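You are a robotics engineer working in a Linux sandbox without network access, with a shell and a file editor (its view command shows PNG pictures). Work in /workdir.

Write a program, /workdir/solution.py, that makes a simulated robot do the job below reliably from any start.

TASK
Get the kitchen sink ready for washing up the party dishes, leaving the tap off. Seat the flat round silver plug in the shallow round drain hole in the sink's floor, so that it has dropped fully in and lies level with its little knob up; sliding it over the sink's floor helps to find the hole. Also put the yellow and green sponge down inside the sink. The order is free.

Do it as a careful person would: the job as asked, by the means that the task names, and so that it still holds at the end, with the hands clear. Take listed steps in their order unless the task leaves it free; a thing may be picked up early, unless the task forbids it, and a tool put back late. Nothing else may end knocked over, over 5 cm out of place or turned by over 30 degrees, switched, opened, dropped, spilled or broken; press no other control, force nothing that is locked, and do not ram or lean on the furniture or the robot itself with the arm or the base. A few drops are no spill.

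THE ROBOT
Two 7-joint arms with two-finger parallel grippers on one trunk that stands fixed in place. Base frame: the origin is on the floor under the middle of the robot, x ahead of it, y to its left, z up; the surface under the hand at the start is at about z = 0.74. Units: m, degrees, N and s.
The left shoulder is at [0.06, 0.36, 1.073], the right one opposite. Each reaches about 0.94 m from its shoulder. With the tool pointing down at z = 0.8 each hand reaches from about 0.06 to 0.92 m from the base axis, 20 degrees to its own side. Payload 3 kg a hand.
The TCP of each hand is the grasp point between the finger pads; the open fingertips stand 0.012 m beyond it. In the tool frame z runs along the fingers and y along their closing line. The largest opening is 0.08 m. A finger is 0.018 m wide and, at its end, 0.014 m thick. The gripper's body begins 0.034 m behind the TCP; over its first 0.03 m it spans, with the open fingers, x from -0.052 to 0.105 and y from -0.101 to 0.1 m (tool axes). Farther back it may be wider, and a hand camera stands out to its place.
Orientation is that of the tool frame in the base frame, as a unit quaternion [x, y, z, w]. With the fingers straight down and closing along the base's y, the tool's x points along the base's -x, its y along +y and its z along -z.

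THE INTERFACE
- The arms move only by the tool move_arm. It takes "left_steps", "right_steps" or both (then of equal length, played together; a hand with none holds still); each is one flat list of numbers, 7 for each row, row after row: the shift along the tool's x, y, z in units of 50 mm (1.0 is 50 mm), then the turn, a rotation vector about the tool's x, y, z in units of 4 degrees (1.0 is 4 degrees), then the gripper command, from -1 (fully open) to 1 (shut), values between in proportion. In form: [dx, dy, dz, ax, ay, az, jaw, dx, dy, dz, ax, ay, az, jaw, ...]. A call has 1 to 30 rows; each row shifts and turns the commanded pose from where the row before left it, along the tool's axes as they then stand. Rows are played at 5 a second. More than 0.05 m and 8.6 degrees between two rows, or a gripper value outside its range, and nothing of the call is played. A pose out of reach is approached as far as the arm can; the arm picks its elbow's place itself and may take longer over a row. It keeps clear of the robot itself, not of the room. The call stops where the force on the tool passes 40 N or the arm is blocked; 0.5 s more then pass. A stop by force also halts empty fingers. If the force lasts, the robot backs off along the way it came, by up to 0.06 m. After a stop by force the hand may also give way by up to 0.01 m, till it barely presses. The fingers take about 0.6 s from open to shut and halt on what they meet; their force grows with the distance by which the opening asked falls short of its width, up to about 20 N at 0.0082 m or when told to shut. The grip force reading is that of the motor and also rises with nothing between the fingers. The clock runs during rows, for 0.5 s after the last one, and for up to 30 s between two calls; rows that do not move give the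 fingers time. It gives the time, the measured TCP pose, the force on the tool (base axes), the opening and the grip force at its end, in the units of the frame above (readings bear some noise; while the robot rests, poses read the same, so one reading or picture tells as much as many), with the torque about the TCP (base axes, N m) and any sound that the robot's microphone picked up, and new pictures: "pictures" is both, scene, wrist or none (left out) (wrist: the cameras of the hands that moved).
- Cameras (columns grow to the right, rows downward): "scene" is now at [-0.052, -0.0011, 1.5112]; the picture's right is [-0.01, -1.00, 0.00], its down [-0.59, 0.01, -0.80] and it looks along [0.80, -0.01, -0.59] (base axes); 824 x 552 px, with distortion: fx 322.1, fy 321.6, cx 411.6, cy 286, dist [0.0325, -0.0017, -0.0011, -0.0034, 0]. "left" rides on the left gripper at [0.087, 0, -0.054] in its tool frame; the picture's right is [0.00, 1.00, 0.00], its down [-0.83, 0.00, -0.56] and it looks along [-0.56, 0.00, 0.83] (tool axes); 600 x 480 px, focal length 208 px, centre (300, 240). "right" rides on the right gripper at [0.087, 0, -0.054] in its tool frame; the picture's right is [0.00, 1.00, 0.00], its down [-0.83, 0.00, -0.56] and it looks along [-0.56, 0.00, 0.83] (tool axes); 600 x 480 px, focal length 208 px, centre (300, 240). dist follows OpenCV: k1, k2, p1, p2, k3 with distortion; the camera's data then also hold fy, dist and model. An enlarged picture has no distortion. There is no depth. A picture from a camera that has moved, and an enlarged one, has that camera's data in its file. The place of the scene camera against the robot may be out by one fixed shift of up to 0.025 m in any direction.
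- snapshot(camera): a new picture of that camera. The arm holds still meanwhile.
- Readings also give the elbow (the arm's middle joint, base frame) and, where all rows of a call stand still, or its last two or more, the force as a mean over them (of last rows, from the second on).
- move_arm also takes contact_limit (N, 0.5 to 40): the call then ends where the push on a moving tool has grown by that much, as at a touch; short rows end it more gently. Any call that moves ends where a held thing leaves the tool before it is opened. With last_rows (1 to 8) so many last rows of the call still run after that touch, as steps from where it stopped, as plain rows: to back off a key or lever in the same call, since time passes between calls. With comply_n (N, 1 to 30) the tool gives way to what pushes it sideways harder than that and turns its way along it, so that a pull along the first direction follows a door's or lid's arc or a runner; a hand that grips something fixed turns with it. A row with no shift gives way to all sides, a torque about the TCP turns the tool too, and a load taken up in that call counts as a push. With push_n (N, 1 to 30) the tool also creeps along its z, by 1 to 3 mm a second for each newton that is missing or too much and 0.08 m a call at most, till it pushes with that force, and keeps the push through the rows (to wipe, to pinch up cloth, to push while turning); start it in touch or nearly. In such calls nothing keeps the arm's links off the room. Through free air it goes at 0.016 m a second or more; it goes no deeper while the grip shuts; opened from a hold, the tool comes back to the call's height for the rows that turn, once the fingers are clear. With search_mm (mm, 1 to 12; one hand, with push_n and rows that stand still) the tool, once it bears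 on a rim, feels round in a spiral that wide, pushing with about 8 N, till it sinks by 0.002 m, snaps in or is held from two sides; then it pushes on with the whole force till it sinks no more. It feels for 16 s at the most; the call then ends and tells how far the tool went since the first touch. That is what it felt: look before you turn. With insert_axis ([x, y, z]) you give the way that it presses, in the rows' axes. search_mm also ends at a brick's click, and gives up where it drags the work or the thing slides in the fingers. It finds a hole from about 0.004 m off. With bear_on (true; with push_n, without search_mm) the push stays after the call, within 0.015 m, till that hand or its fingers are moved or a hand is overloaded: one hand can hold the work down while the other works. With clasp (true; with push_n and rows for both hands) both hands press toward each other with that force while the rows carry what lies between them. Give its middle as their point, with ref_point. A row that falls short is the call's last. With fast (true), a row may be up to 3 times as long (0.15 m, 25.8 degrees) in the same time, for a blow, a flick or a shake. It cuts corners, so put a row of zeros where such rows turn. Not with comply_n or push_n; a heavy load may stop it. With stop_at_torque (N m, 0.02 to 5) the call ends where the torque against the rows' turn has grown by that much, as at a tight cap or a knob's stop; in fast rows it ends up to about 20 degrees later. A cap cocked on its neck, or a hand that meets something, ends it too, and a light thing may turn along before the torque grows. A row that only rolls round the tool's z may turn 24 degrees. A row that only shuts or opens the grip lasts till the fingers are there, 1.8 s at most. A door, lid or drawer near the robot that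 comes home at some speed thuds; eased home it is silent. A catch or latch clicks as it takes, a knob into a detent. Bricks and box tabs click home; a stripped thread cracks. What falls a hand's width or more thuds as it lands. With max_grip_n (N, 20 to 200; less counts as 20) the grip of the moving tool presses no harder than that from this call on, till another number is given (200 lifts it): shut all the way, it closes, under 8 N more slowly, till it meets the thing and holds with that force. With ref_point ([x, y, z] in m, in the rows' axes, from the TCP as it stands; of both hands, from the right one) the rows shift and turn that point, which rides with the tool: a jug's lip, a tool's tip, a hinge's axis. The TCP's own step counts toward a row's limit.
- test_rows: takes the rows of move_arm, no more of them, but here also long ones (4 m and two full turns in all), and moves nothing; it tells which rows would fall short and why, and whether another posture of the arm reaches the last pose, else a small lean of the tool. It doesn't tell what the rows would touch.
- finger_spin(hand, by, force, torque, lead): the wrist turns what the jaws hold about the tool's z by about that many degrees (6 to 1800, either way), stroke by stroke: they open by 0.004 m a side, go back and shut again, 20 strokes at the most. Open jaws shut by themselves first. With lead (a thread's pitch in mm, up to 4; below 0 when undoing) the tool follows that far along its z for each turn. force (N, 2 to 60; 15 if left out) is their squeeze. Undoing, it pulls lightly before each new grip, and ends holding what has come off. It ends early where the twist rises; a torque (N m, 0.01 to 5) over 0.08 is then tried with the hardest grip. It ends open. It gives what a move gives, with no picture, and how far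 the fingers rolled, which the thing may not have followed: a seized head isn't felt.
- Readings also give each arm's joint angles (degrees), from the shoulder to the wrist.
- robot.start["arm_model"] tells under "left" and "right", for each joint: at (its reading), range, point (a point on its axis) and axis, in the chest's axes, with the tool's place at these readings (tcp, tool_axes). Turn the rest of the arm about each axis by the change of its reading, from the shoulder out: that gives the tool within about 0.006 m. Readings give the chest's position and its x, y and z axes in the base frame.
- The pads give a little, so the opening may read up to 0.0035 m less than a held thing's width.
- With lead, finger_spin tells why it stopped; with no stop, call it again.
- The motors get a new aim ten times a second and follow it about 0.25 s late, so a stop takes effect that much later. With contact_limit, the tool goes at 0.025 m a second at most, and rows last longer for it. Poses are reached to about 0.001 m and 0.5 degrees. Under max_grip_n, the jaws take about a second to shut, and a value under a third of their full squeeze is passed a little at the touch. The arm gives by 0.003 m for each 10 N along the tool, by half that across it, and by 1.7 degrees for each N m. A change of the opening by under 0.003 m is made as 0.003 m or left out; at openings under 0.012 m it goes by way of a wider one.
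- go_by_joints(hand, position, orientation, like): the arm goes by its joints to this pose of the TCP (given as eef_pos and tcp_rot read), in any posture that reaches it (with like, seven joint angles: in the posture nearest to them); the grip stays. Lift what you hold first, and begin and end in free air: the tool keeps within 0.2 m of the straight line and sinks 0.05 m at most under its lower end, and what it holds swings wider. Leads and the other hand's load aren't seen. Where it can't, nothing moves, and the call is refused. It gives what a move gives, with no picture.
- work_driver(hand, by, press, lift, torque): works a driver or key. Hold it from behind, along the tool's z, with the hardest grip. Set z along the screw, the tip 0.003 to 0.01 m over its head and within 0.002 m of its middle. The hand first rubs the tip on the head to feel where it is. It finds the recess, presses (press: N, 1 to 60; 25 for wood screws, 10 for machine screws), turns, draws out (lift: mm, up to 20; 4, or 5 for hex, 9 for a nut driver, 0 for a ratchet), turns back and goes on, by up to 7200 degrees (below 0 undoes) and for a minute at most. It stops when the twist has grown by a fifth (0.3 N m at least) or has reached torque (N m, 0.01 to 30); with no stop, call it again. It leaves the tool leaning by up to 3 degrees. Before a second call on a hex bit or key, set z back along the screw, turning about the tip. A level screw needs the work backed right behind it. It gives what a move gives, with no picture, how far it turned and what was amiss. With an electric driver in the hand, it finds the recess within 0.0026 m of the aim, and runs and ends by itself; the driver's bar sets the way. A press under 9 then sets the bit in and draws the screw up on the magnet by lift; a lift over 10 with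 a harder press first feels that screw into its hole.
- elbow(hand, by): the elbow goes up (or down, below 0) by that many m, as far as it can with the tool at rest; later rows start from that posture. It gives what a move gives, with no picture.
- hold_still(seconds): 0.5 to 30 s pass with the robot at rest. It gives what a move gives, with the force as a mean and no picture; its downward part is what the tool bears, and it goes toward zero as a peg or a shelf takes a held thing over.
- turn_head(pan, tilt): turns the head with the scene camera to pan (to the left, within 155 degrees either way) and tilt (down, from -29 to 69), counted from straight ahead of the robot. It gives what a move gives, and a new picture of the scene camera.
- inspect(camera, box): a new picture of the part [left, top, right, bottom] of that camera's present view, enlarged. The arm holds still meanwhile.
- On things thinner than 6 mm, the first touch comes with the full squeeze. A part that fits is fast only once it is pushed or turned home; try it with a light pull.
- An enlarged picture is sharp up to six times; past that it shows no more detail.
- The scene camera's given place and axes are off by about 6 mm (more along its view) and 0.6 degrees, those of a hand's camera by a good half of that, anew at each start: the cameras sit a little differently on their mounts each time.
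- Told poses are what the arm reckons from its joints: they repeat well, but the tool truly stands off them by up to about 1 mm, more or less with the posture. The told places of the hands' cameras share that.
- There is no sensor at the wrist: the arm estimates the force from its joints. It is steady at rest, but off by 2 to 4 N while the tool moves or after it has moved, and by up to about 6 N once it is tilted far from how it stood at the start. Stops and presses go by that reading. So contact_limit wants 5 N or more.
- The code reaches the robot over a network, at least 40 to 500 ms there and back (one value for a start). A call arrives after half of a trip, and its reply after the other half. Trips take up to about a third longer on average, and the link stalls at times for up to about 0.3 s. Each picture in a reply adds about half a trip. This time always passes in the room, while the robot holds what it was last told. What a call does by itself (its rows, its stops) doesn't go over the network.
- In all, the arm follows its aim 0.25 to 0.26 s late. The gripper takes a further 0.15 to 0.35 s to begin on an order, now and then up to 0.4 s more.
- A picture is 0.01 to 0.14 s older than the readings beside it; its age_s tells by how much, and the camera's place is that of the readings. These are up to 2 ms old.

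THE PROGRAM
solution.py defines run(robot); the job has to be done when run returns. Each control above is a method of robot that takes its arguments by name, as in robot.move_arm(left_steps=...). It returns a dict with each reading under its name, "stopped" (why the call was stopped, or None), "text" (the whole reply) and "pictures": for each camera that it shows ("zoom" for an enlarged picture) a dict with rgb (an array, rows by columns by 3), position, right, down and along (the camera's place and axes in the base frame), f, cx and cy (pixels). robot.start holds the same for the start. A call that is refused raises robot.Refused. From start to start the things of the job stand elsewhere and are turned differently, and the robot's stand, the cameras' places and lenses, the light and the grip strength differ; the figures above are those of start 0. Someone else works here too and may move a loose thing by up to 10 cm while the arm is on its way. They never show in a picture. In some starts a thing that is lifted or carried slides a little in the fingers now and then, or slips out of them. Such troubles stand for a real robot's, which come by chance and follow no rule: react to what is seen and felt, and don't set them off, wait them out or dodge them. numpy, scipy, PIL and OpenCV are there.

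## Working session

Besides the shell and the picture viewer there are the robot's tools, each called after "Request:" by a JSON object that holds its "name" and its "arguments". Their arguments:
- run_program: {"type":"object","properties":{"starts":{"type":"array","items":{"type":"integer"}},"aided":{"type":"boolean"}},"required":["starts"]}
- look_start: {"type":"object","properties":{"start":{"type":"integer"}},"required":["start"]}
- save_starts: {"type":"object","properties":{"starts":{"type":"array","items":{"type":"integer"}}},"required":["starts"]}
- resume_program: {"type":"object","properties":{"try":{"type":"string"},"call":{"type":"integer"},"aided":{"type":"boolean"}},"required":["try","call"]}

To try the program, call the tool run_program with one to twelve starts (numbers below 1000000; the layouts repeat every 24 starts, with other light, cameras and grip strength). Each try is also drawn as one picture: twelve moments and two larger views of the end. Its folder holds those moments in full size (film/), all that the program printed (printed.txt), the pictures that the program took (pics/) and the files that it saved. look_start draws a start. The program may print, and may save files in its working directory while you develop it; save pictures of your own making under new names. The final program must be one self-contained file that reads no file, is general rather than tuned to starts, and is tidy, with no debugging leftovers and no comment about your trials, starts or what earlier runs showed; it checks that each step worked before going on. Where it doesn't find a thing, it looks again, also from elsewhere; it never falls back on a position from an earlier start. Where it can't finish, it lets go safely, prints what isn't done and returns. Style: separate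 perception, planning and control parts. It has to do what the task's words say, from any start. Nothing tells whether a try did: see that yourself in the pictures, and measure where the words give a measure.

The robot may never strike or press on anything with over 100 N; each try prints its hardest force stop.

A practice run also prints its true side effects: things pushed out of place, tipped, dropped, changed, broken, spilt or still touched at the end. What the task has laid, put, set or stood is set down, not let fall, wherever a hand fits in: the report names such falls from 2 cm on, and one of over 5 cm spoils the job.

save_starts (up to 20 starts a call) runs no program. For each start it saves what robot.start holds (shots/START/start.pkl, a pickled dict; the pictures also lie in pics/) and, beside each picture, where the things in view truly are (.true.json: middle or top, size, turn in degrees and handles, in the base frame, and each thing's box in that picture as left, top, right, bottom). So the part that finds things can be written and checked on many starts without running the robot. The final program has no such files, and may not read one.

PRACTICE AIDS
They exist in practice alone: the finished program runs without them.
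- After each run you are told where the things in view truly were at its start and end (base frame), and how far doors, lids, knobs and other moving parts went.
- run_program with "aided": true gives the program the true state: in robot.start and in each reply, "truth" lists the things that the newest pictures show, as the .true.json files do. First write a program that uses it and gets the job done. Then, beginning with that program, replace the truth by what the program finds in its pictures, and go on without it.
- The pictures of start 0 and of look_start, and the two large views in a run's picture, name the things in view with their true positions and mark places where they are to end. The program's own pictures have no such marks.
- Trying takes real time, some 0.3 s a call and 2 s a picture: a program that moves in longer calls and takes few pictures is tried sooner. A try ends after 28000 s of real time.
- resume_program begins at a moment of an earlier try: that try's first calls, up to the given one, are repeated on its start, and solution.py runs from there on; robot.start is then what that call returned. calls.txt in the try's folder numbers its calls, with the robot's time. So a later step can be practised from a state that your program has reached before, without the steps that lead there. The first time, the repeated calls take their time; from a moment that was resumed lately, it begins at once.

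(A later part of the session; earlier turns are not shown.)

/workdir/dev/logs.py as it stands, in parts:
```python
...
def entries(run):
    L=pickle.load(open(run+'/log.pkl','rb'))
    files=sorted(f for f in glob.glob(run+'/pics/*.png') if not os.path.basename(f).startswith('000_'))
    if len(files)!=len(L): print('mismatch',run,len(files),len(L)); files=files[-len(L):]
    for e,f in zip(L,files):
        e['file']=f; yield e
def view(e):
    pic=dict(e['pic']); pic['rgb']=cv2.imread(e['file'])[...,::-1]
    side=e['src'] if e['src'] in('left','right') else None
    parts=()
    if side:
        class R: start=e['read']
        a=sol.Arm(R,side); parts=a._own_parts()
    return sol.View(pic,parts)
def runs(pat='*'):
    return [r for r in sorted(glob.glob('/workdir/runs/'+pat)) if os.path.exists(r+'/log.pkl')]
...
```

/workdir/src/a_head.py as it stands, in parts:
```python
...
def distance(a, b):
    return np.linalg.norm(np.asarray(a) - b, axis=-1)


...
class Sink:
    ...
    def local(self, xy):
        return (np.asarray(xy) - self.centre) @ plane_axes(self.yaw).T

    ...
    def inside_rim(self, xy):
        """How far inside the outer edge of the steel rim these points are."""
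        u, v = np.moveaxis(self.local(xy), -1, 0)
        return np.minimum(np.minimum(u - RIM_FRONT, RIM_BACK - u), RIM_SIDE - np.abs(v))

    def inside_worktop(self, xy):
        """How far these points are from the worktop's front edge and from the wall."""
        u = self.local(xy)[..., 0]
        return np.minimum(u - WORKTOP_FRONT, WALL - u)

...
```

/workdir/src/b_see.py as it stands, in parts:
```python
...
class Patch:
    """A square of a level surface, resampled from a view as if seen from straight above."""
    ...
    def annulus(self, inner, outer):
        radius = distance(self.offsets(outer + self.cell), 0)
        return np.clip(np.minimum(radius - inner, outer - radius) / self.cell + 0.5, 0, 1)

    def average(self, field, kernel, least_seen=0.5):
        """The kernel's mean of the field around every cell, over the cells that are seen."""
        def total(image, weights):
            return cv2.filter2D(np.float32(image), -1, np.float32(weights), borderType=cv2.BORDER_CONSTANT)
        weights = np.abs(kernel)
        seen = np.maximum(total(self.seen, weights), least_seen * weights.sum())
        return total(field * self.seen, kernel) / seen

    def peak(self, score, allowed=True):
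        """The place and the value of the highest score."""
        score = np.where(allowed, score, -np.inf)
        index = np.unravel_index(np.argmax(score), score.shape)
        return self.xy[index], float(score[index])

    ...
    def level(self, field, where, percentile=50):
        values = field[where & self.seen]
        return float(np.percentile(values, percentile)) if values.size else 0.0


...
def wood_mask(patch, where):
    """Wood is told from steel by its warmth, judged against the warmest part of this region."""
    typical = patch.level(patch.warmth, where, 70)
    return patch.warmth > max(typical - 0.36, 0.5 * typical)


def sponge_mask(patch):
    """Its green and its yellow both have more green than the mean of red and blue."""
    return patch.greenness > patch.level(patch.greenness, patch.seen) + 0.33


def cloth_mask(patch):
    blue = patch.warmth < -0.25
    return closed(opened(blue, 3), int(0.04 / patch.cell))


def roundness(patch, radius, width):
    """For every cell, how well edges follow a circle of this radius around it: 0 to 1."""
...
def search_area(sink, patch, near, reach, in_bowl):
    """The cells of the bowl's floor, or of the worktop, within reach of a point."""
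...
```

```bash
cd /workdir && cat > dev/t7.py <<'EOF'
import sys; sys.path.insert(0,'dev')
from logs import *
s=sol
CIRC=[(0.034,0.002),(0.028,0.005),(0.009,0.024)]
for r in runs(sys.argv[1]):
    for e in entries(r):
        for c in e['calls']:
            if c[0]!='plug': continue
            sink=s.Sink(c[1],c[2]); v=view(e); near,reach,inb=c[3:]
            base=s.FLOOR_Z if inb else s.WORKTOP_Z
            t=e['truth'].get('plug')
            if t and t['tilt']>30 and e['n']%5: continue
            p=s.Patch(v,near,reach+0.06,base+0.002)
            parts=[s.roundness(s.Patch(v,near,reach+0.06,base+z,p.cell),rad,max(0.002,1.5*p.cell)) for rad,z in CIRC]
            if not inb:
                worktop = (sink.inside_worktop(p.xy) > 0) & (sink.inside_rim(p.xy) < 0)
                wood = s.wood_mask(p, worktop)
                dark = p.brightness < p.level(p.brightness, wood & worktop) - 0.9
                grey = worktop & ~(wood | dark | s.sponge_mask(p) | s.cloth_mask(p))
                parts.append(p.average(grey, p.annulus(-1, 0.031), 0.8)- p.average(grey, p.annulus(0.035, 0.047)))
            else: parts.append(0*parts[0])
            sc=sum(parts); area=s.search_area(sink,p,near,reach,inb)
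            txt=''
            if t and (t['centre'][2]<0.86)==inb and s.distance(t['centre'][:2],near)<reach:
                m=s.distance(p.xy,t['centre'][:2])<(0.01 if e['cam']!='scene' else 0.05)
                q,b=p.peak(sc,m); i=np.unravel_index(np.argmax(np.where(m,sc,-9)),sc.shape)
                txt='TRUE %.2f %s err %s tilt %d z %.3f'%(b,np.round([x[i] for x in parts],2),np.round((q-t['centre'][:2])*1000),t['tilt'],t['centre'][2]); area&=s.distance(p.xy,q)>0.02
            q,b=p.peak(sc,area); i=np.unravel_index(np.argmax(np.where(area,sc,-9)),sc.shape)
            h=v.origin[2]-base
            print(e['file'][14:].replace('/pics',''),'B' if inb else 'W','h%.2f'%h,txt,'| other %.2f'%b,np.round([x[i] for x in parts],2),np.round(sink.local(q),2))
EOF
python3 dev/t7.py '01[13]*' | sort -k3,3 | awk '{print}' | cut -c1-190
```

```text
011_start0/076_right.png W h0.07 TRUE 1.90 [0.29 0.3  0.52 0.8 ] err [-0.  2.] tilt 0 z 0.923 | other 0.62 [0.03 0.04 0.26 0.29] [-0.23  0.29]
011_start0/093_right.png W h0.07 TRUE 2.01 [0.32 0.34 0.52 0.83] err [0. 2.] tilt 0 z 0.923 | other 0.62 [0.01 0.06 0.16 0.39] [-0.24  0.33]
011_start0/124_right.png W h0.07 TRUE 1.98 [0.24 0.33 0.6  0.81] err [1. 2.] tilt 0 z 0.923 | other 0.63 [0.03 0.06 0.16 0.37] [-0.23  0.3 ]
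011_start0/149_right.png W h0.07 TRUE 0.71 [0.12 0.11 0.44 0.03] err [4. 7.] tilt 1 z 0.926 | other 0.47 [0.05 0.05 0.28 0.1 ] [-0.13  0.25]
013_start13/039_right.png B h0.07 TRUE 0.99 [0.43 0.45 0.11 0.  ] err [ 1. -8.] tilt 0 z 0.754 | other 0.26 [0.12 0.03 0.11 0.  ] [0.04 0.01]
013_start13/042_right.png B h0.07 TRUE 1.12 [0.4  0.63 0.09 0.  ] err [-7. -7.] tilt 0 z 0.754 | other 0.33 [0.16 0.05 0.11 0.  ] [0.04 0.  ]
013_start22/081_right.png B h0.07 TRUE 1.01 [0.56 0.06 0.39 0.  ] err [-6.  2.] tilt 0 z 0.754 | other -inf [ 0. -0.  0.  0.] [-0.04 -0.07]
013_start7/032_left.png B h0.07 TRUE 1.24 [0.42 0.62 0.2  0.  ] err [-9. -3.] tilt 0 z 0.754 | other -inf [0. 0. 0. 0.] [-0.07 -0.  ]
013_start7/034_left.png B h0.07 TRUE 1.17 [0.38 0.56 0.23 0.  ] err [-9. -3.] tilt 0 z 0.754 | other -inf [0. 0. 0. 0.] [-0.07  0.  ]
011_start0/109_right.png W h0.08 TRUE 1.66 [0.23 0.27 0.37 0.8 ] err [-2. -1.] tilt 0 z 0.923 | other 0.58 [0.04 0.07 0.13 0.34] [-0.2   0.31]
013_start13/028_right.png W h0.08 TRUE 1.43 [0.27 0.13 0.28 0.75] err [2. 3.] tilt 0 z 0.923 | other 0.65 [0.02 0.03 0.22 0.38] [-0.13  0.49]
013_start22/019_right.png W h0.08 TRUE 1.54 [0.26 0.14 0.36 0.78] err [-3.  0.] tilt 0 z 0.923 | other 0.56 [0.07 0.07 0.18 0.24] [-0.14  0.3 ]
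013_start22/042_right.png W h0.08 TRUE 1.54 [0.06 0.13 0.6  0.76] err [1. 1.] tilt 0 z 0.923 | other 0.58 [0.04 0.03 0.12 0.39] [-0.15  0.34]
013_start22/068_right.png W h0.08 TRUE 1.48 [0.31 0.1  0.35 0.72] err [-1.  2.] tilt 3 z 0.925 | other 0.60 [0.08 0.07 0.06 0.39] [-0.11  0.29]
013_start7/019_left.png W h0.08 TRUE 2.09 [0.36 0.32 0.6  0.82] err [2. 3.] tilt 0 z 0.923 | other 0.63 [0.01 0.06 0.23 0.33] [-0.14  0.38]
011_start0/021_left.png W h0.09 TRUE 1.94 [0.31 0.46 0.36 0.81] err [-5.  2.] tilt 0 z 0.923 | other 0.63 [0.05 0.08 0.17 0.33] [0.04 0.42]
011_start0/039_left.png W h0.09  | other 0.41 [0.   0.   0.24 0.16] [0.03 0.4 ]
011_start0/053_left.png W h0.09 TRUE 1.67 [0.34 0.46 0.25 0.62] err [-4.  4.] tilt 0 z 0.923 | other 0.73 [-0.01  0.04  0.43  0.27] [0.05 0.36]
011_start0/073_right.png W h0.13 TRUE 2.35 [0.59 0.33 0.47 0.97] err [-2.  1.] tilt 0 z 0.923 | other 0.58 [0.06 0.03 0.15 0.34] [-0.22  0.3 ]
011_start0/090_right.png W h0.13 TRUE 2.41 [0.58 0.34 0.52 0.98] err [-1.  2.] tilt 0 z 0.923 | other 0.55 [0.   0.   0.18 0.37] [-0.23  0.33]
013_start13/016_right.png W h0.13  | other 0.23 [ 0.01 -0.    0.03  0.21] [-0.11  0.36]
013_start13/025_right.png W h0.13 TRUE 2.01 [0.33 0.25 0.46 0.97] err [2. 1.] tilt 0 z 0.923 | other 0.56 [ 0.03 -0.    0.15  0.37] [-0.11  0.47]
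013_start22/016_right.png W h0.13 TRUE 2.21 [0.5  0.2  0.53 0.98] err [-3.  0.] tilt 0 z 0.923 | other 0.53 [0.02 0.   0.13 0.37] [-0.15  0.34]
013_start22/039_right.png W h0.13 TRUE 2.19 [0.51 0.17 0.52 0.99] err [-2.  1.] tilt 0 z 0.923 | other 0.54 [0.03 0.01 0.14 0.36] [-0.15  0.34]
013_start22/065_right.png W h0.13 TRUE 1.93 [0.44 0.17 0.46 0.87] err [-2.  1.] tilt 3 z 0.925 | other 0.54 [0.04 0.02 0.11 0.38] [-0.11  0.28]
013_start7/016_left.png W h0.13 TRUE 2.33 [0.72 0.22 0.4  0.98] err [1. 2.] tilt 0 z 0.923 | other 0.58 [0.04 0.02 0.17 0.35] [-0.13  0.38]
011_start0/105_right.png W h0.14 TRUE 2.29 [0.55 0.4  0.44 0.9 ] err [-0. -2.] tilt 0 z 0.923 | other 0.60 [ 0.03 -0.01  0.3   0.28] [-0.22  0.29]
011_start0/121_right.png W h0.14 TRUE 2.34 [0.58 0.32 0.46 0.97] err [-1.  2.] tilt 0 z 0.923 | other 0.55 [0.06 0.03 0.18 0.29] [-0.23  0.3 ]
011_start0/146_right.png W h0.14 TRUE 0.99 [ 0.38  0.17  0.45 -0.01] err [-2.  3.] tilt 1 z 0.926 | other 0.33 [-0.03  0.    0.21  0.14] [-0.15  0.27]
011_start0/018_left.png W h0.15 TRUE 2.60 [0.71 0.47 0.44 0.98] err [-4.  2.] tilt 0 z 0.923 | other 0.70 [0.06 0.02 0.26 0.36] [0.03 0.45]
011_start0/036_left.png W h0.15 TRUE 2.63 [0.7  0.47 0.49 0.97] err [-4.  3.] tilt 0 z 0.923 | other 0.69 [0.03 0.02 0.28 0.36] [0.03 0.45]
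011_start0/050_left.png W h0.15 TRUE 2.55 [0.68 0.5  0.44 0.93] err [-3.  4.] tilt 0 z 0.923 | other 0.69 [0.05 0.09 0.18 0.37] [0.05 0.37]
011_start0/161_right.png B h0.17 TRUE 0.78 [0.37 0.34 0.07 0.  ] err [ 1. -6.] tilt 140 z 0.757 | other 0.42 [0.08 0.05 0.29 0.  ] [-0.11  0.18]
011_start0/232_right.png B h0.17 TRUE 0.90 [0.23 0.49 0.19 0.  ] err [ 3. -4.] tilt 140 z 0.757 | other 0.42 [0.18 0.13 0.1  0.  ] [-0.09  0.18]
011_start0/307_right.png B h0.18 TRUE 0.97 [0.43 0.39 0.15 0.  ] err [ 3. -5.] tilt 140 z 0.757 | other 0.45 [0.16 0.23 0.06 0.  ] [-0.1   0.19]
011_start0/008_zoom.png B h0.31  | other 1.34 [0.66 0.67 0.02 0.  ] [0.02 0.  ]
011_start0/133_zoom.png B h0.31  | other 1.43 [0.6  0.49 0.34 0.  ] [0.02 0.01]
011_start0/136_zoom.png B h0.31  | other 1.43 [0.63 0.52 0.29 0.  ] [0.02 0.01]
011_start0/211_zoom.png B h0.31 TRUE 0.95 [0.34 0.39 0.22 0.  ] err [2. 3.] tilt 140 z 0.757 | other 1.48 [0.64 0.48 0.35 0.  ] [0.03 0.01]
011_start0/259_zoom.png B h0.31 TRUE 0.93 [0.28 0.39 0.25 0.  ] err [2. 1.] tilt 140 z 0.757 | other 1.40 [0.61 0.53 0.26 0.  ] [0.02 0.01]
011_start0/334_zoom.png B h0.31 TRUE 0.98 [0.29 0.42 0.27 0.  ] err [2. 2.] tilt 140 z 0.757 | other 1.45 [0.63 0.48 0.34 0.  ] [0.03 0.01]
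013_start13/008_zoom.png B h0.31  | other 1.53 [0.64 0.73 0.17 0.  ] [0.03 0.  ]
013_start13/050_zoom.png B h0.31 TRUE 1.46 [0.61 0.45 0.4  0.  ] err [2. 0.] tilt 0 z 0.753 | other 0.50 [0.11 0.25 0.13 0.  ] [-0.15 -0.18]
013_start13/076_zoom.png B h0.31 TRUE 1.56 [0.63 0.49 0.43 0.  ] err [2. 0.] tilt 0 z 0.753 | other 0.47 [0.11 0.25 0.12 0.  ] [-0.15 -0.18]
013_start13/079_zoom.png B h0.31 TRUE 1.49 [0.62 0.46 0.42 0.  ] err [ 2. -0.] tilt 0 z 0.753 | other 0.49 [0.11 0.25 0.13 0.  ] [-0.15 -0.18]
013_start18/007_zoom.png B h0.31  | other 1.30 [0.37 0.82 0.1  0.  ] [0.03 0.  ]
013_start18/066_zoom.png B h0.31  | other 1.46 [0.46 0.88 0.12 0.  ] [ 0.03 -0.  ]
013_start18/070_zoom.png B h0.31  | other 1.41 [0.46 0.79 0.17 0.  ] [ 0.03 -0.  ]
013_start18/084_zoom.png B h0.31  | other 1.40 [0.43 0.86 0.12 0.  ] [ 0.03 -0.  ]
013_start22/008_zoom.png B h0.31  | other 1.29 [0.48 0.49 0.31 0.  ] [0.03 0.01]
013_start22/057_zoom.png B h0.31  | other 1.31 [0.49 0.48 0.34 0.  ] [0.02 0.01]
013_start22/089_zoom.png B h0.31 TRUE 1.71 [0.7  0.45 0.55 0.  ] err [-2.  1.] tilt 0 z 0.753 | other 0.49 [0.08 0.26 0.15 0.  ] [-0.15 -0.18]
013_start22/136_zoom.png B h0.31 TRUE 1.74 [0.69 0.48 0.57 0.  ] err [-2.  1.] tilt 0 z 0.753 | other 0.48 [0.09 0.25 0.13 0.  ] [-0.15 -0.18]
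013_start22/139_zoom.png B h0.31 TRUE 1.75 [0.69 0.49 0.57 0.  ] err [-2.  1.] tilt 0 z 0.753 | other 0.47 [0.09 0.25 0.13 0.  ] [-0.15 -0.18]
013_start7/008_zoom.png B h0.31  | other 1.37 [0.58 0.53 0.26 0.  ] [ 0.03 -0.  ]
013_start7/043_zoom.png B h0.31 TRUE 1.67 [0.67 0.52 0.47 0.  ] err [1. 1.] tilt 0 z 0.753 | other 0.44 [0.17 0.11 0.17 0.  ] [ 0.14 -0.18]
013_start7/089_zoom.png B h0.31 TRUE 1.61 [0.68 0.53 0.41 0.  ] err [1. 1.] tilt 0 z 0.753 | other 0.45 [0.16 0.11 0.18 0.  ] [ 0.14 -0.18]
013_start7/092_zoom.png B h0.31 TRUE 1.66 [0.68 0.53 0.44 0.  ] err [1. 1.] tilt 0 z 0.753 | other 0.47 [0.16 0.11 0.19 0.  ] [ 0.14 -0.18]
011_start0/012_left.png W h0.34 TRUE 2.47 [0.64 0.36 0.49 0.98] err [ 1. -3.] tilt 0 z 0.923 | other 0.68 [0.18 0.25 0.14 0.11] [0.12 0.54]
011_start0/030_left.png W h0.34 TRUE 2.47 [0.67 0.37 0.45 0.98] err [-0. -3.] tilt 0 z 0.923 | other 0.68 [0.19 0.25 0.13 0.11] [0.12 0.54]
011_start0/044_left.png W h0.34 TRUE 2.34 [0.6  0.36 0.39 0.98] err [ 0. -2.] tilt 0 z 0.923 | other 0.67 [0.17 0.28 0.17 0.06] [0.21 0.54]
011_start0/067_right.png W h0.34 TRUE 2.42 [0.71 0.29 0.44 0.98] err [-3.  3.] tilt 0 z 0.923 | other 0.79 [0.15 0.28 0.35 0.  ] [-0.06  0.41]
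011_start0/084_right.png W h0.34 TRUE 2.37 [0.68 0.34 0.37 0.97] err [-1.  3.] tilt 0 z 0.923 | other 0.77 [0.2  0.28 0.29 0.  ] [-0.06  0.41]
011_start0/100_right.png W h0.34 TRUE 2.44 [0.72 0.27 0.46 0.99] err [-3.  3.] tilt 0 z 0.923 | other 0.82 [0.2  0.28 0.34 0.  ] [-0.06  0.41]
011_start0/116_right.png W h0.34 TRUE 2.41 [0.7  0.32 0.4  0.98] err [-2.  2.] tilt 0 z 0.923 | other 0.76 [0.17 0.28 0.31 0.  ] [-0.06  0.41]
011_start0/140_left.png W h0.34 TRUE 1.19 [ 0.41  0.3   0.59 -0.11] err [ 0. -6.] tilt 1 z 0.926 | other 0.82 [-0.03  0.23  0.31  0.3 ] [-0.2   0.77]
013_start13/010_right.png W h0.34 TRUE 1.89 [0.47 0.21 0.22 0.99] err [ 2. -1.] tilt 0 z 0.923 | other 0.65 [0.05 0.29 0.07 0.25] [0.13 0.55]
013_start13/020_right.png W h0.34 TRUE 2.24 [0.53 0.34 0.38 0.98] err [1. 1.] tilt 0 z 0.923 | other 0.68 [0.03 0.1  0.15 0.39] [-0.14  0.49]
013_start18/009_right.png W h0.34 TRUE 2.37 [0.46 0.29 0.66 0.96] err [-0. -3.] tilt 0 z 0.923 | other 0.70 [0.35 0.24 0.11 0.  ] [0.02 0.59]
013_start18/022_left.png W h0.34 TRUE 0.12 [ 0.1   0.02 -0.   -0.  ] err [-10.   0.] tilt 0 z 0.923 | other 0.84 [0.15 0.06 0.32 0.31] [-0.06  0.9 ]
013_start18/045_right.png W h0.34 TRUE 2.24 [0.47 0.13 0.68 0.97] err [-0.  3.] tilt 0 z 0.923 | other 0.86 [0.28 0.29 0.26 0.03] [0.13 0.49]
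013_start18/072_right.png W h0.34 TRUE 2.37 [0.48 0.33 0.61 0.96] err [ 2. -1.] tilt 0 z 0.923 | other 0.78 [0.06 0.1  0.26 0.36] [0.13 0.33]
013_start22/010_right.png W h0.34 TRUE 2.38 [0.68 0.25 0.45 0.99] err [-3. -1.] tilt 0 z 0.923 | other 0.87 [0.42 0.45 0.   0.  ] [-0.1   0.62]
013_start22/033_right.png W h0.34 TRUE 2.22 [0.64 0.27 0.32 0.98] err [-2. -0.] tilt 0 z 0.923 | other 0.80 [ 0.44  0.36 -0.    0.  ] [-0.1   0.62]
013_start22/060_right.png W h0.34 TRUE 2.23 [0.59 0.27 0.5  0.87] err [-3. -3.] tilt 3 z 0.925 | other 0.76 [0.11 0.06 0.16 0.43] [-0.15  0.3 ]
013_start7/010_left.png W h0.34 TRUE 2.23 [0.68 0.26 0.31 0.99] err [1. 1.] tilt 0 z 0.923 | other 0.85 [0.22 0.36 0.24 0.02] [0.12 0.5 ]
013_start22/004_scene.png W h0.58 TRUE 2.27 [0.52 0.16 0.61 0.98] err [-5.  9.] tilt 0 z 0.923 | other 1.18 [0.28 0.41 0.01 0.49] [-0.09 -0.52]
013_start13/004_scene.png W h0.59 TRUE 2.19 [0.36 0.17 0.7  0.96] err [  7. -23.] tilt 0 z 0.923 | other 1.21 [0.42 0.16 0.   0.62] [-0.09 -0.51]
013_start7/004_scene.png W h0.59 TRUE 2.71 [0.64 0.41 0.7  0.96] err [9. 0.] tilt 0 z 0.923 | other 1.38 [0.18 0.2  0.59 0.41] [ 0.14 -0.73]
011_start0/004_scene.png W h0.60 TRUE 2.31 [0.44 0.19 0.76 0.93] err [10. 12.] tilt 0 z 0.923 | other 1.23 [0.36 0.24 0.01 0.62] [-0.1  -0.51]
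013_start18/003_scene.png W h0.61 TRUE 2.02 [0.37 0.09 0.65 0.91] err [46.  4.] tilt 0 z 0.923 | other 0.94 [0.11 0.13 0.55 0.14] [ 0.29 -0.07]
```

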